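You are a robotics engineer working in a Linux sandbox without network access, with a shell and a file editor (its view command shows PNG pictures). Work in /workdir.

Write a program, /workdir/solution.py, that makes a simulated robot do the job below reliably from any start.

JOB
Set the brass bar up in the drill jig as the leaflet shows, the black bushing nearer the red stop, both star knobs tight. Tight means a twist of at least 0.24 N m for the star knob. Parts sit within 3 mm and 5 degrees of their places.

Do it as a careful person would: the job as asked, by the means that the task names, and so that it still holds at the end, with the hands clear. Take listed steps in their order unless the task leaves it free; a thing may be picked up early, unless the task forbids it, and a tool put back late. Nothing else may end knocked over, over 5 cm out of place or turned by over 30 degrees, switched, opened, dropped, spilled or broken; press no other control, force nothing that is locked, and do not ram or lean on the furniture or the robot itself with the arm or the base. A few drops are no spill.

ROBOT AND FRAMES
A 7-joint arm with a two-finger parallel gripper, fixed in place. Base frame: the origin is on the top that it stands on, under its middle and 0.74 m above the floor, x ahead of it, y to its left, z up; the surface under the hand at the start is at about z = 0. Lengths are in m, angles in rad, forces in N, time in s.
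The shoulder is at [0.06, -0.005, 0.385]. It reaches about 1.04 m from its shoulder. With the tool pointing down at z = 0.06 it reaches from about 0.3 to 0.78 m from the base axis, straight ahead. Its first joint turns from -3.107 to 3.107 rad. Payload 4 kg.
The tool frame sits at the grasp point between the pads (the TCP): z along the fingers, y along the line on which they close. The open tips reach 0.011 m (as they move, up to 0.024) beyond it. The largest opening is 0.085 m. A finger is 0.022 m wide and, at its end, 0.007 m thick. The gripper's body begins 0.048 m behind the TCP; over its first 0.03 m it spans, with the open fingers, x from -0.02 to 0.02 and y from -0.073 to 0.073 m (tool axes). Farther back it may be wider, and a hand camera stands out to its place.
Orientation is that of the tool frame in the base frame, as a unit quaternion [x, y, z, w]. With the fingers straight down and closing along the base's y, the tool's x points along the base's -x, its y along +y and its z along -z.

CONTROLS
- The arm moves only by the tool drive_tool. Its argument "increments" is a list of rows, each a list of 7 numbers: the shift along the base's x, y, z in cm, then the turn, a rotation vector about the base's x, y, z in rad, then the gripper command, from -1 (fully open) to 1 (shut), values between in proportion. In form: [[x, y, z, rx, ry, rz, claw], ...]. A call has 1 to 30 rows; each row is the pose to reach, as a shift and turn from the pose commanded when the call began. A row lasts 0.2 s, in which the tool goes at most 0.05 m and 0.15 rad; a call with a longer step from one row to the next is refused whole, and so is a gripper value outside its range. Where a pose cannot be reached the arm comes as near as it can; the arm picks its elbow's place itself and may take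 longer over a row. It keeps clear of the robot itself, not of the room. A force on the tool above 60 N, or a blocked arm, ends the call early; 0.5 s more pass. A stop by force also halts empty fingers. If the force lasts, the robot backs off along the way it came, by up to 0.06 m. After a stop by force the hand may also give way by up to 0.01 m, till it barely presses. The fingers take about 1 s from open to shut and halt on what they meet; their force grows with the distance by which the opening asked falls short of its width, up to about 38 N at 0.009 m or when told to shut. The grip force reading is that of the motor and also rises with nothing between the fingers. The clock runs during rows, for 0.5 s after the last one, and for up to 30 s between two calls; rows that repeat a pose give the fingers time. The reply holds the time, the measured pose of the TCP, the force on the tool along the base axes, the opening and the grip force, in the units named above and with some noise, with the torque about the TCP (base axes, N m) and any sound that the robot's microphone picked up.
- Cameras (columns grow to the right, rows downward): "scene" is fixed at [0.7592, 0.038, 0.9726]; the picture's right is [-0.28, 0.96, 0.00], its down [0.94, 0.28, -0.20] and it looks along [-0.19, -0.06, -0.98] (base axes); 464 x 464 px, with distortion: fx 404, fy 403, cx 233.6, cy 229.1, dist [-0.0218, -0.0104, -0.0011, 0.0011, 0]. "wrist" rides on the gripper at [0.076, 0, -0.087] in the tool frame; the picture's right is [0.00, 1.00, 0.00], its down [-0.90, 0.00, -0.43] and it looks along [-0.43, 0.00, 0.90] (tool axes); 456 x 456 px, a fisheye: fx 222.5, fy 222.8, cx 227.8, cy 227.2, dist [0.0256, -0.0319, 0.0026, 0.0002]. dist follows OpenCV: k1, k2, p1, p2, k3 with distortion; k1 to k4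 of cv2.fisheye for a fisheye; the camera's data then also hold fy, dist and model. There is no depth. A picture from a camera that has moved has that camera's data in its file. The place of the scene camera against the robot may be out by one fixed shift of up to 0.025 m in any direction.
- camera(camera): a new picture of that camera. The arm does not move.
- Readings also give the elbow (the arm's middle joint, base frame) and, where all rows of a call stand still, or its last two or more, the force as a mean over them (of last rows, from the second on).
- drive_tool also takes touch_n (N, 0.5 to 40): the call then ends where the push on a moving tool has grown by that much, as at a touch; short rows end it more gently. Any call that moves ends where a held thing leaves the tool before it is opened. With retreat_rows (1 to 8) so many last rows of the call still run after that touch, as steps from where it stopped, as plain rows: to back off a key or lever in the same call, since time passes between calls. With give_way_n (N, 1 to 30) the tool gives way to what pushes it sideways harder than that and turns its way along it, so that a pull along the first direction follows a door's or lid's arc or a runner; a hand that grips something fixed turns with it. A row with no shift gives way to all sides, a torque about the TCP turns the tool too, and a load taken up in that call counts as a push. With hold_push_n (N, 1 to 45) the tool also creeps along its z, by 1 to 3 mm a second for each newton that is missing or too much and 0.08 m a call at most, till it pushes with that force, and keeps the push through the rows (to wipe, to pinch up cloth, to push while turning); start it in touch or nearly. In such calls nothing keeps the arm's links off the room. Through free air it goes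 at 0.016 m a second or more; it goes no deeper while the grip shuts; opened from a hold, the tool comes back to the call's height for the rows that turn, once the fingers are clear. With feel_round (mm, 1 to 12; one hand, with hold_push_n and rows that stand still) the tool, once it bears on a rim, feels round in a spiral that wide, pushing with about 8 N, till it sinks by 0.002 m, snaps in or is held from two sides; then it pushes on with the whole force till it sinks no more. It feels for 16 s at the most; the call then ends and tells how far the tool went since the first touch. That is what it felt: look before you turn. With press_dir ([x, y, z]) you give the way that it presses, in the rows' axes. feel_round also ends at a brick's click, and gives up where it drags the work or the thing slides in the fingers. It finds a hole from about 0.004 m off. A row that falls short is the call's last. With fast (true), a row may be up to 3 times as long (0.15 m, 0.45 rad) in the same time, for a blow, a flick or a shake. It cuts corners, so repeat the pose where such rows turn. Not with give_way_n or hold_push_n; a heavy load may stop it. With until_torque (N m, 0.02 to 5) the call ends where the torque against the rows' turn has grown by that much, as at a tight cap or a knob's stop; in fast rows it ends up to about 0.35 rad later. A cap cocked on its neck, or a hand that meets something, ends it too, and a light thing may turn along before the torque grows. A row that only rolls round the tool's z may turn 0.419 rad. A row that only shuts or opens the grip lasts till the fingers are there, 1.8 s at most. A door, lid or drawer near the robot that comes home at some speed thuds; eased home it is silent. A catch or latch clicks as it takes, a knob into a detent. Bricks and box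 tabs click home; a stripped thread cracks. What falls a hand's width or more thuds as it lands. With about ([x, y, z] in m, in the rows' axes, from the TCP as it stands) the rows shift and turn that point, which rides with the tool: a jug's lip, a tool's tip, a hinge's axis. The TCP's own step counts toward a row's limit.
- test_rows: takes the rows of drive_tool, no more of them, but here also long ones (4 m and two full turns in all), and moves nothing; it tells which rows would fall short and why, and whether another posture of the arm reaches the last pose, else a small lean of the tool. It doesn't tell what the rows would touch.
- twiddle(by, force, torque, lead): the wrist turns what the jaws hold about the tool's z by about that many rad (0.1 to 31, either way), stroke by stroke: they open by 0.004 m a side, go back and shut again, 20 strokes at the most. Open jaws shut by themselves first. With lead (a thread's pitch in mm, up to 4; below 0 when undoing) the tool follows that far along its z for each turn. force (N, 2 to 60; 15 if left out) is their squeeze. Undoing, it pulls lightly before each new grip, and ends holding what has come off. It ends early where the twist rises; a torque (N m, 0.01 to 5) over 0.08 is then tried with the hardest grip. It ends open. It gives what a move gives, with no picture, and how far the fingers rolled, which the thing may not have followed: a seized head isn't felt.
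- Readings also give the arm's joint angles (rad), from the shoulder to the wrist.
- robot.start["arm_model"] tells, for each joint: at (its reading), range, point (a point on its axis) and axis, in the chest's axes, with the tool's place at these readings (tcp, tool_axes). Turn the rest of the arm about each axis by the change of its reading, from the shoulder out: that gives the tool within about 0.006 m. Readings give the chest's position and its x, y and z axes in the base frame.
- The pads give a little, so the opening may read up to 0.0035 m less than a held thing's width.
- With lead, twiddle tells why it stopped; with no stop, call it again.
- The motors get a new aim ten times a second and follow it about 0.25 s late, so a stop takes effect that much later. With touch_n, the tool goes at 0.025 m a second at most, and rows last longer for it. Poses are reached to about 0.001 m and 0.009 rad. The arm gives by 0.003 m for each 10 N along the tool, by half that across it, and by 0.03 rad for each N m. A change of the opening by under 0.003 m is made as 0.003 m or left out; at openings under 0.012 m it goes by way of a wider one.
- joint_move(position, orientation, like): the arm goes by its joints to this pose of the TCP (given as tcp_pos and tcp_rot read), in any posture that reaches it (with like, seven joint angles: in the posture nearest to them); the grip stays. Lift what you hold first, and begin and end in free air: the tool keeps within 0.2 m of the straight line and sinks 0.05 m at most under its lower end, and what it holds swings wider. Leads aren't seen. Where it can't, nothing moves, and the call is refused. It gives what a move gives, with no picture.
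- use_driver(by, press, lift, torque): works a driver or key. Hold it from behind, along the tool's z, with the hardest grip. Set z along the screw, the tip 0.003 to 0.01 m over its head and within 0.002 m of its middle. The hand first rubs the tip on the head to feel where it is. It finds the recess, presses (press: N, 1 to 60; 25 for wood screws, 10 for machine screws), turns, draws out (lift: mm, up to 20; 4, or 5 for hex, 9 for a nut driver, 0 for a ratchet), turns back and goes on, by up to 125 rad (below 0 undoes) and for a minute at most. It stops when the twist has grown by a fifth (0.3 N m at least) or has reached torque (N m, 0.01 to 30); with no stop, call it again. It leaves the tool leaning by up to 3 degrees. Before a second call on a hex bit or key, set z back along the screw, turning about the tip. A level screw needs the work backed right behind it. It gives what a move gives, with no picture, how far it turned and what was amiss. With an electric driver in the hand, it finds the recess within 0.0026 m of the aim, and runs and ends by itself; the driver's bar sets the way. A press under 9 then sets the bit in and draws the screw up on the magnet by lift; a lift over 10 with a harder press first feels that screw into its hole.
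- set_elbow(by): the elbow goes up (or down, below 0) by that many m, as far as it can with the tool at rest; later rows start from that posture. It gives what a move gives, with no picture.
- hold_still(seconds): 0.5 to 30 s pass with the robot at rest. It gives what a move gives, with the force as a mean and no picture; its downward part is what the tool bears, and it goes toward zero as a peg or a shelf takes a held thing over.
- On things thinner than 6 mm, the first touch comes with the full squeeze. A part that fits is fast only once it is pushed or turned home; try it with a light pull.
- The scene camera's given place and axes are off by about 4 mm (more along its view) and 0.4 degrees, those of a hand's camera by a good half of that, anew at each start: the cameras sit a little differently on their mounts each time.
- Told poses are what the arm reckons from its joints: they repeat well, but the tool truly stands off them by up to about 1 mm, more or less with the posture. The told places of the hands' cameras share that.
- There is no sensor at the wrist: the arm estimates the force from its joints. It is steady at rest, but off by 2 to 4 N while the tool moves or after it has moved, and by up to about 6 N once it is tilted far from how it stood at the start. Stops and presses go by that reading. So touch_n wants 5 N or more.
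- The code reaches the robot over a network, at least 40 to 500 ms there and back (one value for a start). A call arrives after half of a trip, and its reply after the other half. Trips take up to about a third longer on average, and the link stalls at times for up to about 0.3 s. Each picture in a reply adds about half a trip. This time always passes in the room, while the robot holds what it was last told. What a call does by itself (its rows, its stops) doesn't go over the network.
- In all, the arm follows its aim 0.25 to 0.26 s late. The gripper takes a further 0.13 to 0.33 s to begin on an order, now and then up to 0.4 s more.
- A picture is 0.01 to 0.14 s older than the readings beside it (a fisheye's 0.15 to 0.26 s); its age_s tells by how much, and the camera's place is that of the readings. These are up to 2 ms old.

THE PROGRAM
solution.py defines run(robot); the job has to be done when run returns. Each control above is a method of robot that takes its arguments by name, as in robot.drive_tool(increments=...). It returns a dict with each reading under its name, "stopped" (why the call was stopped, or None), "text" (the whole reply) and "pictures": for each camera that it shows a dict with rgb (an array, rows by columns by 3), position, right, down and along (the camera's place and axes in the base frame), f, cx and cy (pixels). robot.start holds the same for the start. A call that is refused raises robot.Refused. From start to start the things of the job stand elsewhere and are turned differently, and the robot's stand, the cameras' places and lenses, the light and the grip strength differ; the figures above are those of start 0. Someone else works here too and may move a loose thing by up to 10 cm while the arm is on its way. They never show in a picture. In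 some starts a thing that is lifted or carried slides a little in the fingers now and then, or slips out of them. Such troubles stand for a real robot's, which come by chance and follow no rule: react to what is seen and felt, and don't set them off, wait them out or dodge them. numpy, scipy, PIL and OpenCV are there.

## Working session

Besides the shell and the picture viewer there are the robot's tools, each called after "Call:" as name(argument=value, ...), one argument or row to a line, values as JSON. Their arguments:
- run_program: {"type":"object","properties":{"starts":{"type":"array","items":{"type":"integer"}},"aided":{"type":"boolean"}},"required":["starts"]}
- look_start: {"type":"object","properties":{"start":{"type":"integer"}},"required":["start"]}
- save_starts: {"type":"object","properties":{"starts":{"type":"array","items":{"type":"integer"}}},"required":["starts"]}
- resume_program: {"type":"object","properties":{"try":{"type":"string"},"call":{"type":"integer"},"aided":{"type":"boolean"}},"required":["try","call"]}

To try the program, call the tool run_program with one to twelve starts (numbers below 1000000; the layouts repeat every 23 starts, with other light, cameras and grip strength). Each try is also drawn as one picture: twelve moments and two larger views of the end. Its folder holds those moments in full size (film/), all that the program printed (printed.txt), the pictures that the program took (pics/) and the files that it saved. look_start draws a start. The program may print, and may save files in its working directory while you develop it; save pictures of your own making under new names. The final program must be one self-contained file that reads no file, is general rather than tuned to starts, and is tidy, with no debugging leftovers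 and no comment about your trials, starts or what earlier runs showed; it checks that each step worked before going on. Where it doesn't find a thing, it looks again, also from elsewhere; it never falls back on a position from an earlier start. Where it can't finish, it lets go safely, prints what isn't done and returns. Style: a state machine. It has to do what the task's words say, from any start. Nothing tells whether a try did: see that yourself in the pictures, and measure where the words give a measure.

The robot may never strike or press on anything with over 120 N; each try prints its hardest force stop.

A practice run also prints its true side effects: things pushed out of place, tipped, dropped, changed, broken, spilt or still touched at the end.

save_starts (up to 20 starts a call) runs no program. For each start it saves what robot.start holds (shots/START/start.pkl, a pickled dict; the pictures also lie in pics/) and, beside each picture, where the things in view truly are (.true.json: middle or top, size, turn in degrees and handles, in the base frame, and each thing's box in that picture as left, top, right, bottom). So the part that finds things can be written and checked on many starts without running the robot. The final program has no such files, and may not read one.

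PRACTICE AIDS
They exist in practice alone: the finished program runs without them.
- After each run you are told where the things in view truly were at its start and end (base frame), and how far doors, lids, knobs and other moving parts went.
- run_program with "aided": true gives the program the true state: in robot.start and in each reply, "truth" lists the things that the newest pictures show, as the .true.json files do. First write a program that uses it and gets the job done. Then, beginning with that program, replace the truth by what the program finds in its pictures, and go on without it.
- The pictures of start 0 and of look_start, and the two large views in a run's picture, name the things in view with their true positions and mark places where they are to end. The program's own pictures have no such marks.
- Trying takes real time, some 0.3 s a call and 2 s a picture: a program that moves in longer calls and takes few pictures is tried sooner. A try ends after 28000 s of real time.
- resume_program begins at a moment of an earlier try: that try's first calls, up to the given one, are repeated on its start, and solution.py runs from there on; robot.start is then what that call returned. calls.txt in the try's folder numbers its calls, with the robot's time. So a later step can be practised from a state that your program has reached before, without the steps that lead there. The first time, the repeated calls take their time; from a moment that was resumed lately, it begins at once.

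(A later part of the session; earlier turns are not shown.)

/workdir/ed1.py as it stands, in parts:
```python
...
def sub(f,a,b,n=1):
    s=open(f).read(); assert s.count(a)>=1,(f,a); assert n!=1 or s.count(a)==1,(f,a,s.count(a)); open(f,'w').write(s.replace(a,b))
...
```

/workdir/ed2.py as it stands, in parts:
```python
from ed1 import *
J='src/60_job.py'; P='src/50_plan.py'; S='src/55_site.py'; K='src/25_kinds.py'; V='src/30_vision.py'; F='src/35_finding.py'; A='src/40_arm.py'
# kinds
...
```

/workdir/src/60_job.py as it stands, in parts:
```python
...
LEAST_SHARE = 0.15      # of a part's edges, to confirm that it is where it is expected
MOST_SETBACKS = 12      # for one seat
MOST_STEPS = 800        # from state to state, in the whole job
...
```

```bash
cd /workdir && export OMP_NUM_THREADS=1 OPENBLAS_NUM_THREADS=1 && python - <<'EOF'
from ed1 import *
sub('src/60_job.py','MOST_SETBACKS = 12 ','MOST_SETBACKS = 20 ')
EOF
python fin.py && diff final_033.py final.py; cp final.py solution.py && cp final.py final_035.py && rm -rf src_035 && cp -r src src_035 && python -c "import solution" && awk 'length>105' solution.py
```

```text
once: ['__add__']
attr never read: set()
unused in find_all {'mask'}
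2241 lines
681,684c681,687
< def calibrate(shape, place, views):
<     """The camera's true seat on its mount and the place of a shape that stands on the bench,
<     from views of that shape from several sides."""
<     place = flat_pose(*place[:2, 3], 0, np.arctan2(place[1, 0], place[0, 0]))
---
> def calibrate(shape, rough, views, depth):
>     """The camera's true seat on its mount, and the place and edge share of a shape on the bench,
>     from views from several sides. The depth is a guess at how far it is off along its view."""
>     for view in views:
>         view.pose = view.told @ pose(depth * EZ)
>     rough = flat_pose(*rough[:2, 3], 0, np.arctan2(rough[1, 0], rough[0, 0]))
>     place, _ = search(shape, rough @ spins(360)[[0, 1, -1]], grid(0.012, 0.001), views)[0]
687a691
>     state[6:9] = depth * EZ
703c707,708
<     return nudged(np.eye(4), state[6:12]), nudged(place, state[:6])
---
>     place = nudged(place, state[:6])
>     return nudged(np.eye(4), state[6:12]), place, fit(shape, place, views)[1]
1603a1609
> MOUNT_DEPTHS = MM * np.arange(-8, 9, 4)     # by which the camera may be off along its view
1611c1617
< MOST_SETBACKS = 12      # for one seat
---
> MOST_SETBACKS = 20      # for one seat
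1726,1728c1732,1734
<         start, _ = search(JIG, site.jig @ spins(360)[[0, 1, -1]], grid(0.012, 0.001), views)[0]
<         correction, jig = calibrate(JIG, start, views)
<         if len(views) < 3 or fit(JIG, jig, views)[1] < 0.3:
---
>         correction, jig, share = max((calibrate(JIG, site.jig, views, depth) for depth in MOUNT_DEPTHS),
>                                      key=lambda result: result[2])
>         if len(views) < 3 or share < 0.3:
```

Call:
run_program(
  starts=[218,231,233,234,236,238,241,243,247,249,250,251],
)

```text
start 218: the program ran to its end; ended at 1919 s after 845 calls; force stops 0; side effects: none; picture: runs/036_start218/film.png
truly, at the start (base frame, m): vee block middle [0.303, -0.138, 0.021], turned 66.0 degrees; vee block middle [0.222, -0.087, 0.019], turned -80.0 degrees; stop pin middle [0.626, 0.329, 0.034], turned 45.0 degrees; brass bar middle [0.37, 0.243, 0.01], turned 44.0 degrees; bushing plate middle [0.579, 0.067, 0.011], turned 28.0 degrees; black drill bushing middle [0.751, 0.097, 0.011], turned 71.0 degrees; gold drill bushing middle [0.723, 0.338, 0.011], turned -149.0 degrees; star knob middle [0.668, 0.223, 0.019], turned -168.0 degrees; star knob middle [0.701, 0.119, 0.013], turned 150.0 degrees; jig base middle [0.405, -0.009, 0.045], turned 45.0 degrees; jig kit board middle [0.467, 0.113, 0.011], turned 45.0 degrees
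truly, at the end (base frame, m): vee block middle [0.436, 0.023, 0.041], turned 45.0 degrees; vee block middle [0.373, -0.041, 0.041], turned -135.0 degrees; stop pin middle [0.452, 0.038, 0.04], turned -39.0 degrees; brass bar middle [0.405, -0.009, 0.054], turned -135.0 degrees; bushing plate middle [0.404, -0.009, 0.07], turned -136.0 degrees; black drill bushing middle [0.394, -0.02, 0.076], turned -170.0 degrees; gold drill bushing middle [0.416, 0.001, 0.076], turned 31.0 degrees; star knob middle [0.432, -0.036, 0.088], turned -44.0 degrees; star knob middle [0.378, 0.018, 0.088], turned -43.0 degrees; jig base middle [0.405, -0.009, 0.045], turned 45.0 degrees; jig kit board middle [0.467, 0.113, 0.011], turned 45.0 degrees; drill jig leaflet middle [0.257, 0.281, 0.133], turned 44.0 degrees
truly, parts that move: mower starter handle slides from 0 (shut) to 450 (open) mm: -0 at the start, -0 to -0 on the way, -0 at the end
The vee block by the red stop is in place.
The vee block by the pin is in place.
insert: the stop pin does not go into its seat
align: the stop pin does not come to rest over its seat
pick: the stop pin is not seen where it was
lift: a move was stopped: stopped in row 6: the held thing left the tool; the commanded pose is now the measured one
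carry: a move was stopped: the held thing left the tool; the commanded pose is now the measured one
The stop pin is in place.
There is no room to take the brass bar.
The brass bar is in place.
carry: a move was stopped: the held thing left the tool; the commanded pose is now the measured one
The bushing plate is in place.
The black bushing is in place.
The gold bushing is in place.
lift: a move was stopped: stopped in row 3: the held thing left the tool; the commanded pose is now the measured one
The first star knob is in place.
The second star knob is in place.

start 231: the program ran to its end; ended at 1279 s after 624 calls; force stops 0; side effects: none; picture: runs/036_start231/film.png
truly, at the start (base frame, m): vee block middle [0.359, -0.229, 0.021], turned -14.0 degrees; vee block middle [0.25, -0.083, 0.021], turned 84.0 degrees; stop pin middle [0.626, 0.258, 0.034], turned 45.0 degrees; brass bar middle [0.478, 0.296, 0.01], turned -163.0 degrees; bushing plate middle [0.594, -0.116, 0.005], turned 33.0 degrees; black drill bushing middle [0.687, 0.013, 0.011], turned 82.0 degrees; gold drill bushing middle [0.659, 0.132, 0.017], turned -153.0 degrees; star knob middle [0.846, 0.126, 0.013], turned 93.0 degrees; star knob middle [0.619, 0.105, 0.019], turned 167.0 degrees; jig kit board middle [0.467, 0.042, 0.011], turned 45.0 degrees; drill jig leaflet middle [0.29, 0.292, 0.133], turned 47.0 degrees; jig base middle [0.405, -0.08, 0.045], turned 45.0 degrees; beige work shorts middle [0.797, 0.423, 0.037], its own corners (two of the hem, then the upper outer ends) [[0.755, 0.396, 0.005], [0.842, 0.317, 0.005], [0.928, 0.383, 0.007], [0.842, 0.508, 0.007]], the middle of its top edge [0.865, 0.383, 0.005], 18% lying open
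truly, at the end (base frame, m): vee block middle [0.372, -0.112, 0.041], turned -135.0 degrees; vee block middle [0.436, -0.049, 0.041], turned -135.0 degrees; stop pin middle [0.451, -0.034, 0.04], turned 32.0 degrees; brass bar middle [0.404, -0.08, 0.054], turned -135.0 degrees; bushing plate middle [0.404, -0.08, 0.07], turned -135.0 degrees; black drill bushing middle [0.394, -0.091, 0.076], turned 82.0 degrees; gold drill bushing middle [0.414, -0.069, 0.076], turned -10.0 degrees; star knob middle [0.431, -0.107, 0.088], turned -103.0 degrees; star knob middle [0.377, -0.053, 0.088], turned 72.0 degrees; jig base middle [0.404, -0.08, 0.045], turned 45.0 degrees; jig kit board middle [0.466, 0.042, 0.011], turned 45.0 degrees; drill jig leaflet middle [0.29, 0.292, 0.133], turned 47.0 degrees
truly, parts that move: mower starter handle slides from 0 (shut) to 450 (open) mm: -0 at the start, -0 to -0 on the way, -0 at the end
The vee block by the red stop is in place.
The vee block by the pin is in place.
The stop pin is in place.
The brass bar is in place.
pick: the bushing plate is not seen where it was
The bushing plate is in place.
The black bushing is in place.
The gold bushing is in place.
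The first star knob is in place.
The second star knob is in place.

start 233: the program ran to its end; ended at 1164 s after 583 calls; force stops 0; side effects: none; picture: runs/036_start233/film.png
truly, at the start (base frame, m): vee block middle [0.409, 0.118, 0.021], turned 5.0 degrees; vee block middle [0.307, 0.123, 0.021], turned -111.0 degrees; stop pin middle [0.26, 0.675, 0.034], turned 90.0 degrees; brass bar middle [0.225, 0.47, 0.016], turned -51.0 degrees; bushing plate middle [0.439, 0.477, 0.01], turned 142.0 degrees; black drill bushing middle [0.323, 0.613, 0.017], turned 6.0 degrees; gold drill bushing middle [0.519, 0.624, 0.011], turned -126.0 degrees; star knob middle [0.337, 0.536, 0.019], turned 102.0 degrees; star knob middle [0.467, 0.594, 0.013], turned -27.0 degrees; drill jig leaflet middle [0.039, 0.478, 0.133], turned 86.0 degrees; mower starter handle middle [-0.181, 0.456, 0.029], slid to -0.0 (shut 0.0, open 0.45); jig kit board middle [0.3, 0.41, 0.011], turned 90.0 degrees; mower bail middle [-0.327, 0.31, 0.245], turned to -0.0 degrees (shut 0.0, open 36.0); jig base middle [0.343, 0.28, 0.045], turned 90.0 degrees
truly, at the end (base frame, m): vee block middle [0.343, 0.325, 0.041], turned 90.0 degrees; vee block middle [0.342, 0.234, 0.041], turned 90.0 degrees; stop pin middle [0.343, 0.346, 0.04], turned -15.0 degrees; brass bar middle [0.343, 0.28, 0.054], turned 90.0 degrees; bushing plate middle [0.342, 0.28, 0.07], turned 90.0 degrees; black drill bushing middle [0.342, 0.265, 0.076], turned 21.0 degrees; gold drill bushing middle [0.342, 0.295, 0.076], turned 56.0 degrees; star knob middle [0.38, 0.279, 0.088], turned 180.0 degrees; star knob middle [0.304, 0.28, 0.088], turned 1.0 degrees; jig base middle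 [0.342, 0.28, 0.045], turned 90.0 degrees; jig kit board middle [0.3, 0.41, 0.011], turned 90.0 degrees; drill jig leaflet middle [0.039, 0.478, 0.133], turned 86.0 degrees
truly, parts that move: mower starter handle slides from 0 (shut) to 450 (open) mm: -0 at the start, -0 to -0 on the way, -0 at the end; mower bail turns from 0 (shut) to 36 (open) degrees: -0 at the start, -0 to -0 on the way, -0 at the end
The vee block by the red stop is in place.
The vee block by the pin is in place.
The stop pin is in place.
The brass bar is in place.
The bushing plate is in place.
The black bushing is in place.
The gold bushing is in place.
The first star knob is in place.
The second star knob is in place.

start 234: the program ran to its end; ended at 1616 s after 699 calls; force stops 0; side effects: none; picture: runs/036_start234/film.png
truly, at the start (base frame, m): vee block middle [0.207, 0.222, 0.015], turned 6.0 degrees; vee block middle [0.135, 0.067, 0.019], turned 39.0 degrees; stop pin middle [0.647, -0.237, 0.034], turned -45.0 degrees; brass bar middle [0.413, 0.097, 0.016], turned 137.0 degrees; bushing plate middle [0.364, -0.237, 0.009], turned 162.0 degrees; black drill bushing middle [0.549, -0.355, 0.017], turned 13.0 degrees; gold drill bushing middle [0.538, -0.424, 0.011], turned -151.0 degrees; star knob middle [0.65, -0.333, 0.016], turned -137.0 degrees; star knob middle [0.532, -0.175, 0.019], turned 83.0 degrees; drill jig leaflet middle [0.556, 0.175, 0.133], turned -43.0 degrees; jig base middle [0.309, -0.016, 0.045], turned -45.0 degrees; jig kit board middle [0.431, -0.078, 0.011], turned -45.0 degrees
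truly, at the end (base frame, m): vee block middle [0.277, 0.016, 0.041], turned -45.0 degrees; vee block middle [0.34, -0.048, 0.041], turned -45.0 degrees; stop pin middle [0.355, -0.063, 0.04], turned 44.0 degrees; brass bar middle [0.308, -0.015, 0.054], turned -45.0 degrees; bushing plate middle [0.309, -0.016, 0.07], turned -45.0 degrees; black drill bushing middle [0.299, -0.005, 0.076], turned 12.0 degrees; gold drill bushing middle [0.32, -0.027, 0.076], turned 163.0 degrees; star knob middle [0.282, -0.043, 0.088], turned -72.0 degrees; star knob middle [0.336, 0.011, 0.088], turned 104.0 degrees; jig base middle [0.309, -0.016, 0.045], turned -45.0 degrees; jig kit board middle [0.431, -0.078, 0.011], turned -45.0 degrees; drill jig leaflet middle [0.556, 0.175, 0.133], turned -43.0 degrees
truly, parts that move: mower starter handle slides from 0 (shut) to 450 (open) mm: -0 at the start, -0 to -0 on the way, -0 at the end
The vee block by the red stop is in place.
The vee block by the pin is in place.
The stop pin is in place.
The brass bar is in place.
The bushing plate is in place.
The black bushing is in place.
The gold bushing is in place.
The first star knob is in place.
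The second star knob is in place.

start 236: the program ran to its end; ended at 1240 s after 617 calls; force stops 0; side effects: none; picture: runs/036_start236/film.png
truly, at the start (base frame, m): vee block middle [0.14, -0.313, 0.021], turned -48.0 degrees; vee block middle [0.045, -0.28, 0.015], turned 27.0 degrees; stop pin middle [0.675, -0.26, 0.034], turned 0.0 degrees; brass bar middle [0.509, -0.177, 0.016], turned -122.0 degrees; bushing plate middle [0.446, -0.437, 0.01], turned -132.0 degrees; black drill bushing middle [0.591, -0.363, 0.017], turned -77.0 degrees; gold drill bushing middle [0.53, -0.297, 0.017], turned 56.0 degrees; star knob middle [0.587, -0.449, 0.014], turned 25.0 degrees; star knob middle [0.742, -0.326, 0.013], turned 2.0 degrees; jig base middle [0.28, -0.343, 0.045], turned 0.0 degrees; jig kit board middle [0.41, -0.3, 0.011], turned 0.0 degrees
truly, at the end (base frame, m): vee block middle [0.234, -0.343, 0.041], turned 0.0 degrees; vee block middle [0.324, -0.343, 0.041], turned 0.0 degrees; stop pin middle [0.346, -0.343, 0.04], turned -105.0 degrees; brass bar middle [0.279, -0.343, 0.054], turned 0.0 degrees; bushing plate middle [0.279, -0.343, 0.07], turned 180.0 degrees; black drill bushing middle [0.264, -0.342, 0.076], turned -92.0 degrees; gold drill bushing middle [0.294, -0.343, 0.076], turned 86.0 degrees; star knob middle [0.279, -0.381, 0.088], turned -89.0 degrees; star knob middle [0.28, -0.305, 0.088], turned -88.0 degrees; jig base middle [0.279, -0.343, 0.045], turned 0.0 degrees; jig kit board middle [0.41, -0.3, 0.011], turned 0.0 degrees; drill jig leaflet middle [0.383, 0.004, 0.133], turned 3.0 degrees
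truly, parts that move: mower starter handle slides from 0 (shut) to 450 (open) mm: -0 at the start, -0 to -0 on the way, -0 at the end
The vee block by the red stop is in place.
The vee block by the pin is in place.
The stop pin is in place.
The brass bar is in place.
pick: the bushing plate is not seen where it was
The bushing plate is in place.
The black bushing is in place.
The gold bushing is in place.
The first star knob is in place.
The second star knob is in place.

start 238: the program ran to its end; ended at 1342 s after 608 calls; force stops 0; side effects: none; picture: runs/036_start238/film.png
truly, at the start (base frame, m): vee block middle [0.294, -0.086, 0.021], turned 94.0 degrees; vee block middle [0.223, -0.166, 0.015], turned 109.0 degrees; stop pin middle [0.661, 0.293, 0.034], turned 45.0 degrees; brass bar middle [0.429, 0.168, 0.016], turned -14.0 degrees; bushing plate middle [0.628, 0.013, 0.01], turned -141.0 degrees; black drill bushing middle [0.738, 0.175, 0.017], turned -152.0 degrees; gold drill bushing middle [0.733, 0.028, 0.011], turned -57.0 degrees; star knob middle [0.646, 0.168, 0.019], turned -12.0 degrees; star knob middle [0.745, 0.305, 0.013], turned -116.0 degrees; jig kit board middle [0.502, 0.078, 0.011], turned 45.0 degrees; drill jig leaflet middle [0.313, 0.305, 0.133], turned 46.0 degrees; jig base middle [0.441, -0.045, 0.045], turned 45.0 degrees
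truly, at the end (base frame, m): vee block middle [0.409, -0.077, 0.041], turned -135.0 degrees; vee block middle [0.472, -0.013, 0.041], turned 45.0 degrees; stop pin middle [0.488, 0.002, 0.04], turned -45.0 degrees; brass bar middle [0.44, -0.045, 0.054], turned 45.0 degrees; bushing plate middle [0.44, -0.045, 0.07], turned -135.0 degrees; black drill bushing middle [0.429, -0.056, 0.076], turned 177.0 degrees; gold drill bushing middle [0.451, -0.035, 0.076], turned 12.0 degrees; star knob middle [0.414, -0.018, 0.088], turned -100.0 degrees; star knob middle [0.467, -0.072, 0.088], turned 140.0 degrees; jig base middle [0.44, -0.045, 0.045], turned 45.0 degrees; jig kit board middle [0.502, 0.078, 0.011], turned 45.0 degrees; drill jig leaflet middle [0.313, 0.305, 0.133], turned 46.0 degrees
The vee block by the red stop is in place.
The vee block by the pin is in place.
The stop pin is in place.
The brass bar is in place.
The bushing plate is in place.
The black bushing is in place.
The gold bushing is in place.
The first star knob is in place.
The second star knob is in place.

start 241: the program ran to its end; ended at 1426 s after 633 calls; force stops 0; side effects: none; picture: runs/036_start241/film.png
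truly, at the start (base frame, m): vee block middle [0.303, -0.138, 0.021], turned 66.0 degrees; vee block middle [0.222, -0.087, 0.019], turned -80.0 degrees; stop pin middle [0.626, 0.329, 0.034], turned 45.0 degrees; brass bar middle [0.37, 0.243, 0.01], turned 44.0 degrees; bushing plate middle [0.579, 0.067, 0.011], turned 28.0 degrees; black drill bushing middle [0.751, 0.097, 0.011], turned 71.0 degrees; gold drill bushing middle [0.723, 0.338, 0.011], turned -149.0 degrees; star knob middle [0.668, 0.223, 0.019], turned -168.0 degrees; star knob middle [0.701, 0.119, 0.013], turned 150.0 degrees; drill jig leaflet middle [0.257, 0.281, 0.133], turned 44.0 degrees; mower starter handle middle [0.159, 0.486, 0.029], slid to -0.0 (shut 0.0, open 0.45); mower bail middle [-0.047, 0.486, 0.245], turned to -0.0 degrees (shut 0.0, open 36.0)
truly, at the end (base frame, m): vee block middle [0.438, 0.022, 0.041], turned 45.0 degrees; vee block middle [0.374, -0.041, 0.041], turned 45.0 degrees; stop pin middle [0.454, 0.037, 0.04], turned -30.0 degrees; brass bar middle [0.405, -0.01, 0.054], turned -135.0 degrees; bushing plate middle [0.406, -0.009, 0.07], turned -136.0 degrees; black drill bushing middle [0.395, -0.02, 0.076], turned -170.0 degrees; gold drill bushing middle [0.417, 0.001, 0.076], turned 31.0 degrees; star knob middle [0.433, -0.036, 0.088], turned 77.0 degrees; star knob middle [0.379, 0.018, 0.088], turned 77.0 degrees; jig base middle [0.406, -0.009, 0.045], turned 45.0 degrees; jig kit board middle [0.467, 0.113, 0.011], turned 45.0 degrees; drill jig leaflet middle [0.257, 0.281, 0.133], turned 44.0 degrees
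truly, parts that move: mower starter handle slides from 0 (shut) to 450 (open) mm: -0 at the start, -0 to -0 on the way, -0 at the end; mower bail turns from 0 (shut) to 36 (open) degrees: -0 at the start, -0 to -0 on the way, -0 at the end
The vee block by the red stop is in place.
The vee block by the pin is in place.
The stop pin is in place.
There is no room to take the brass bar.
The brass bar is in place.
The bushing plate is in place.
The black bushing is in place.
The gold bushing is in place.
The first star knob is in place.
carry: a move was stopped: the held thing left the tool; the commanded pose is now the measured one
The second star knob is in place.

start 243: the program ran to its end; ended at 1084 s after 562 calls; force stops 0; side effects: none; picture: runs/036_start243/film.png
truly, at the start (base frame, m): vee block middle [0.051, -0.235, 0.015], turned 175.0 degrees; vee block middle [0.119, -0.437, 0.019], turned -70.0 degrees; stop pin middle [0.675, -0.26, 0.034], turned 0.0 degrees; brass bar middle [0.2, -0.204, 0.016], turned -100.0 degrees; bushing plate middle [0.472, -0.386, 0.011], turned 161.0 degrees; black drill bushing middle [0.618, -0.29, 0.017], turned -13.0 degrees; gold drill bushing middle [0.606, -0.548, 0.011], turned 44.0 degrees; star knob middle [0.546, -0.535, 0.013], turned -48.0 degrees; star knob middle [0.56, -0.341, 0.019], turned -162.0 degrees; drill jig leaflet middle [0.436, -0.023, 0.133], turned -1.0 degrees; jig kit board middle [0.41, -0.3, 0.011], turned 0.0 degrees
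truly, at the end (base frame, m): vee block middle [0.235, -0.343, 0.041], turned 0.0 degrees; vee block middle [0.325, -0.344, 0.041], turned 0.0 degrees; stop pin middle [0.347, -0.344, 0.04], turned -105.0 degrees; brass bar middle [0.28, -0.343, 0.054], turned 0.0 degrees; bushing plate middle [0.28, -0.343, 0.07], turned 0.0 degrees; black drill bushing middle [0.265, -0.343, 0.076], turned -27.0 degrees; gold drill bushing middle [0.295, -0.344, 0.076], turned -60.0 degrees; star knob middle [0.28, -0.305, 0.088], turned -29.0 degrees; star knob middle [0.28, -0.381, 0.088], turned -29.0 degrees; jig base middle [0.28, -0.343, 0.045], turned 0.0 degrees; jig kit board middle [0.41, -0.3, 0.011], turned 0.0 degrees; drill jig leaflet middle [0.436, -0.023, 0.133], turned -1.0 degrees
The vee block by the red stop is in place.
The vee block by the pin is in place.
The stop pin is in place.
The brass bar is in place.
The bushing plate is in place.
The black bushing is in place.
The gold bushing is in place.
The first star knob is in place.
The second star knob is in place.

start 247: the program ran to its end; ended at 1444 s after 579 calls; force stops 0; side effects: none; picture: runs/036_start247/film.png
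truly, at the start (base frame, m): vee block middle [0.344, -0.185, 0.021], turned -132.0 degrees; vee block middle [0.27, -0.089, 0.021], turned 158.0 degrees; stop pin middle [0.626, 0.329, 0.034], turned 45.0 degrees; brass bar middle [0.339, 0.05, 0.016], turned -140.0 degrees; bushing plate middle [0.64, 0.084, 0.01], turned -156.0 degrees; black drill bushing middle [0.691, 0.215, 0.017], turned -69.0 degrees; gold drill bushing middle [0.689, 0.311, 0.017], turned -34.0 degrees; star knob middle [0.619, 0.2, 0.019], turned -173.0 degrees; star knob middle [0.799, 0.113, 0.013], turned 134.0 degrees; jig base middle [0.405, -0.009, 0.045], turned 45.0 degrees
truly, at the end (base frame, m): vee block middle [0.373, -0.041, 0.041], turned -135.0 degrees; vee block middle [0.437, 0.022, 0.041], turned 45.0 degrees; stop pin middle [0.453, 0.038, 0.04], turned -30.0 degrees; brass bar middle [0.359, 0.038, 0.016], turned -135.0 degrees; bushing plate middle [0.64, 0.084, 0.01], turned -156.0 degrees; black drill bushing middle [0.691, 0.215, 0.017], turned -69.0 degrees; gold drill bushing middle [0.689, 0.311, 0.017], turned -34.0 degrees; star knob middle [0.619, 0.2, 0.019], turned -173.0 degrees; star knob middle [0.799, 0.113, 0.013], turned 134.0 degrees; jig kit board middle [0.466, 0.113, 0.011], turned 45.0 degrees; jig base middle [0.405, -0.009, 0.045], turned 45.0 degrees; drill jig leaflet middle [0.339, 0.394, 0.133], turned 41.0 degrees
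The vee block by the red stop is in place.
carry: a move was stopped: the held thing left the tool; the commanded pose is now the measured one
The vee block by the pin is in place.
The stop pin is in place.
carry: a move was stopped: the held thing left the tool; the commanded pose is now the measured one
inspect: the brass bar is not where it seemed to be
There is no room to take the brass bar.
There is no room to take the brass bar.
There is no room to take the brass bar.
There is no room to take the brass bar.
There is no room to take the brass bar.
There is no room to take the brass bar.
There is no room to take the brass bar.
There is no room to take the brass bar.
There is no room to take the brass bar.
There is no room to take the brass bar.
Not done: the brass bar is not in place.
Not done: the bushing plate is not in place.
Not done: the black bushing is not in place.
Not done: the gold bushing is not in place.
Not done: the first star knob is not in place.
Not done: the second star knob is not in place.

start 249: the program ran to its end; ended at 1725 s after 824 calls; force stops 0; side effects: none; picture: runs/036_start249/film.png
truly, at the start (base frame, m): vee block middle [0.048, -0.236, 0.015], turned 155.0 degrees; vee block middle [0.103, -0.487, 0.015], turned -54.0 degrees; stop pin middle [0.675, -0.26, 0.034], turned 0.0 degrees; brass bar middle [0.326, -0.189, 0.016], turned -65.0 degrees; bushing plate middle [0.456, -0.344, 0.011], turned 63.0 degrees; black drill bushing middle [0.637, -0.299, 0.017], turned -71.0 degrees; gold drill bushing middle [0.728, -0.484, 0.011], turned -38.0 degrees; star knob middle [0.545, -0.49, 0.013], turned 167.0 degrees; star knob middle [0.617, -0.358, 0.019], turned -26.0 degrees; drill jig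 leaflet middle [0.43, 0.0, 0.133], turned -3.0 degrees; jig kit board middle [0.41, -0.3, 0.011], turned 0.0 degrees; jig base middle [0.28, -0.343, 0.045], turned 0.0 degrees
truly, at the end (base frame, m): vee block middle [0.234, -0.343, 0.041], turned 0.0 degrees; vee block middle [0.325, -0.343, 0.041], turned 0.0 degrees; stop pin middle [0.346, -0.343, 0.04], turned -75.0 degrees; brass bar middle [0.28, -0.343, 0.054], turned 0.0 degrees; bushing plate middle [0.279, -0.343, 0.07], turned 0.0 degrees; black drill bushing middle [0.264, -0.342, 0.076], turned -86.0 degrees; gold drill bushing middle [0.294, -0.343, 0.076], turned 169.0 degrees; star knob middle [0.279, -0.381, 0.088], turned -149.0 degrees; star knob middle [0.28, -0.305, 0.088], turned -146.0 degrees; jig base middle [0.279, -0.343, 0.045], turned 0.0 degrees; jig kit board middle [0.41, -0.3, 0.011], turned 0.0 degrees; drill jig leaflet middle [0.43, 0.0, 0.133], turned -3.0 degrees
truly, parts that move: mower starter handle slides from 0 (shut) to 450 (open) mm: -0 at the start, -0 to -0 on the way, -0 at the end
The vee block by the red stop is in place.
The vee block by the pin is in place.
lift: a move was stopped: stopped in row 3: the held thing left the tool; the commanded pose is now the measured one
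carry: a move was stopped: the held thing left the tool; the commanded pose is now the measured one
pick: the stop pin is not seen where it was
The stop pin is in place.
The brass bar is in place.
carry: a move was stopped: the held thing left the tool; the commanded pose is now the measured one
The bushing plate is in place.
The black bushing is in place.
The gold bushing is in place.
The first star knob is in place.
The second star knob is in place.

start 250: the program ran to its end; ended at 1701 s after 743 calls; force stops 0; side effects: none; picture: runs/036_start250/film.png
truly, at the start (base frame, m): vee block middle [0.214, 0.203, 0.015], turned -114.0 degrees; vee block middle [0.149, 0.086, 0.018], turned 139.0 degrees; stop pin middle [0.647, -0.237, 0.034], turned -45.0 degrees; brass bar middle [0.508, -0.049, 0.016], turned 113.0 degrees; bushing plate middle [0.314, -0.327, 0.005], turned 36.0 degrees; black drill bushing middle [0.532, -0.206, 0.017], turned 95.0 degrees; gold drill bushing middle [0.516, -0.257, 0.017], turned -10.0 degrees; star knob middle [0.626, -0.34, 0.013], turned 122.0 degrees; star knob middle [0.52, -0.404, 0.013], turned 145.0 degrees; jig base middle [0.309, -0.016, 0.045], turned -45.0 degrees; jig kit board middle [0.431, -0.078, 0.011], turned -45.0 degrees
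truly, at the end (base frame, m): vee block middle [0.277, 0.017, 0.041], turned 135.0 degrees; vee block middle [0.341, -0.047, 0.041], turned -45.0 degrees; stop pin middle [0.356, -0.062, 0.04], turned 54.0 degrees; brass bar middle [0.309, -0.015, 0.054], turned -45.0 degrees; bushing plate middle [0.309, -0.015, 0.07], turned 135.0 degrees; black drill bushing middle [0.299, -0.004, 0.076], turned 66.0 degrees; gold drill bushing middle [0.32, -0.025, 0.076], turned -101.0 degrees; star knob middle [0.336, 0.012, 0.088], turned 108.0 degrees; star knob middle [0.282, -0.042, 0.088], turned -71.0 degrees; jig base middle [0.309, -0.015, 0.045], turned -45.0 degrees; jig kit board middle [0.431, -0.077, 0.011], turned -45.0 degrees; drill jig leaflet middle [0.561, 0.179, 0.133], turned -38.0 degrees
truly, parts that move: mower starter handle slides from 0 (shut) to 450 (open) mm: -0 at the start, -0 to -0 on the way, -0 at the end
lift: a move was stopped: stopped in row 3: the held thing left the tool; the commanded pose is now the measured one
pick: the vee block is not seen where it was
The vee block by the red stop is in place.
The vee block by the pin is in place.
The stop pin is in place.
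The brass bar is in place.
The bushing plate is in place.
The black bushing is in place.
The gold bushing is in place.
The first star knob is in place.
carry: a move was stopped: the held thing left the tool; the commanded pose is now the measured one
The second star knob is in place.

start 251: the program ran to its end; ended at 1824 s after 887 calls; force stops 0; side effects: none; picture: runs/036_start251/film.png
truly, at the start (base frame, m): vee block middle [0.359, -0.179, 0.021], turned 94.0 degrees; vee block middle [0.303, -0.132, 0.021], turned -171.0 degrees; stop pin middle [0.661, 0.293, 0.034], turned 45.0 degrees; brass bar middle [0.368, 0.131, 0.015], turned 171.0 degrees; bushing plate middle [0.607, 0.1, 0.011], turned 40.0 degrees; black drill bushing middle [0.853, 0.189, 0.011], turned 107.0 degrees; gold drill bushing middle [0.748, 0.293, 0.01], turned 136.0 degrees; star knob middle [0.698, 0.146, 0.019], turned 166.0 degrees; star knob middle [0.771, 0.172, 0.019], turned -166.0 degrees; drill jig leaflet middle [0.284, 0.299, 0.133], turned 43.0 degrees; jig kit board middle [0.502, 0.078, 0.011], turned 45.0 degrees; jig base middle [0.441, -0.045, 0.045], turned 45.0 degrees; mower starter handle middle [0.194, 0.451, 0.029], slid to -0.0 (shut 0.0, open 0.45)
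truly, at the end (base frame, m): vee block middle [0.472, -0.012, 0.041], turned 45.0 degrees; vee block middle [0.409, -0.075, 0.041], turned 45.0 degrees; stop pin middle [0.488, 0.003, 0.04], turned 13.0 degrees; brass bar middle [0.441, -0.043, 0.054], turned 45.0 degrees; bushing plate middle [0.441, -0.043, 0.07], turned -135.0 degrees; black drill bushing middle [0.43, -0.054, 0.076], turned -73.0 degrees; gold drill bushing middle [0.451, -0.032, 0.076], turned -3.0 degrees; star knob middle [0.414, -0.016, 0.088], turned 77.0 degrees; star knob middle [0.467, -0.07, 0.088], turned 137.0 degrees; jig base middle [0.44, -0.043, 0.045], turned 45.0 degrees; jig kit board middle [0.502, 0.078, 0.011], turned 45.0 degrees; drill jig leaflet middle [0.284, 0.299, 0.133], turned 43.0 degrees
truly, parts that move: mower starter handle slides from 0 (shut) to 450 (open) mm: -0 at the start, -0 to -0 on the way, -0 at the end; mower bail turns from 0 (shut) to 36 (open) degrees: -0 at the start, -0 to -0 on the way, -0 at the end
The vee block by the red stop is in place.
The vee block by the pin is in place.
The stop pin is in place.
The brass bar is in place.
lift: a move was stopped: stopped in row 3: the held thing left the tool; the commanded pose is now the measured one
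carry: a move was stopped: the held thing left the tool; the commanded pose is now the measured one
The bushing plate is in place.
The black bushing is in place.
pick: found no way to the gold drill bushing
The gold bushing is in place.
The first star knob is in place.
The second star knob is in place.
```

View /workdir/runs/036_start247/film.png

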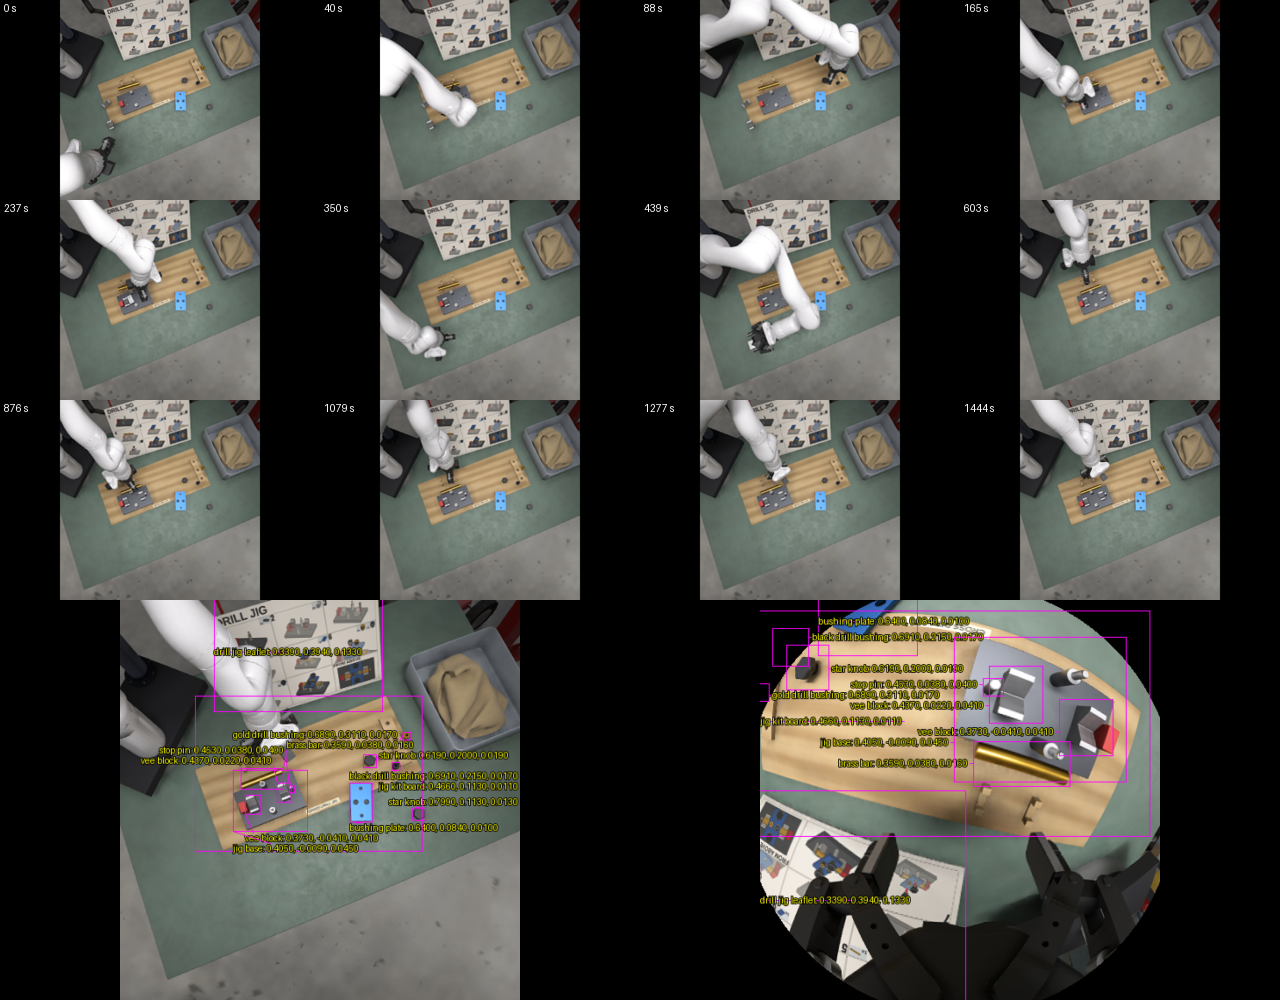

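```bash
cd /workdir && python - <<'EOF'
C=[(l.split()[3],float(l.split()[1])) for l in open('runs/036_start247/calls.txt') if l[0].isdigit()]
s=''.join({'drive_tool':'d','hold_still':'h','camera':'c'}.get(n,'j') for n,_ in C)
for i in range(200,len(s),100): print(i+1,s[i:i+100])
EOF
cat dev_room.py
```

```text
201 hcdddddjjhcjhcjjhcjjjhcdjjjhcddddjjhcdhcddddddddjhcjhcjhcjhcdjhcddddjddjhcjhcjhcjhcddjjhcjhcjhcjhcjh
301 cjhcjhcjhcjhcjjhcddjjjhcjhcjhcjhcjhcjhcjhcjhcjhcjjhcjjhcjhcjhcjhcjhcjhcjhcjhcjhcjjhcddjjhcjhcjhcjhcj
401 hcjhcjhcjhcjhcjhcddjhcjhcjhcjhcjhcjhcjhcjhcjhcjhcjjhcjhcjhcjhcjhcjhcjhcjhcjhcjjhcddjjjhcjhcjhcjhcjhc
501 jhcjhcjhcjhcjhcddjhcjhcjhcjhcjhcjhcjhcjhcjhcjhcjjhcjhcjhcjhcjhcjhcjhcjhcjhcjhcd


FINGER_ROOM=0.15; FAILED=set(); _fp=Job.find_plan
def find_plan(self,direct):
    if direct and self.part.kind in (PLATE,BLACK_BUSHING) and self.part.kind not in FAILED:
        FAILED.add(self.part.kind); log('INJECT no plan'); return None
    return _fp(self,direct)
Job.find_plan=find_plan
_rd=Job.run_down
def run_down(self):
    if self.thread.turned>15 and 'k' not in FAILED:
        FAILED.add('k'); self.arm.set_opening(0.028); raise Trouble('injected trouble on the thread')
    return _rd(self)
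Job.run_down=run_down
```

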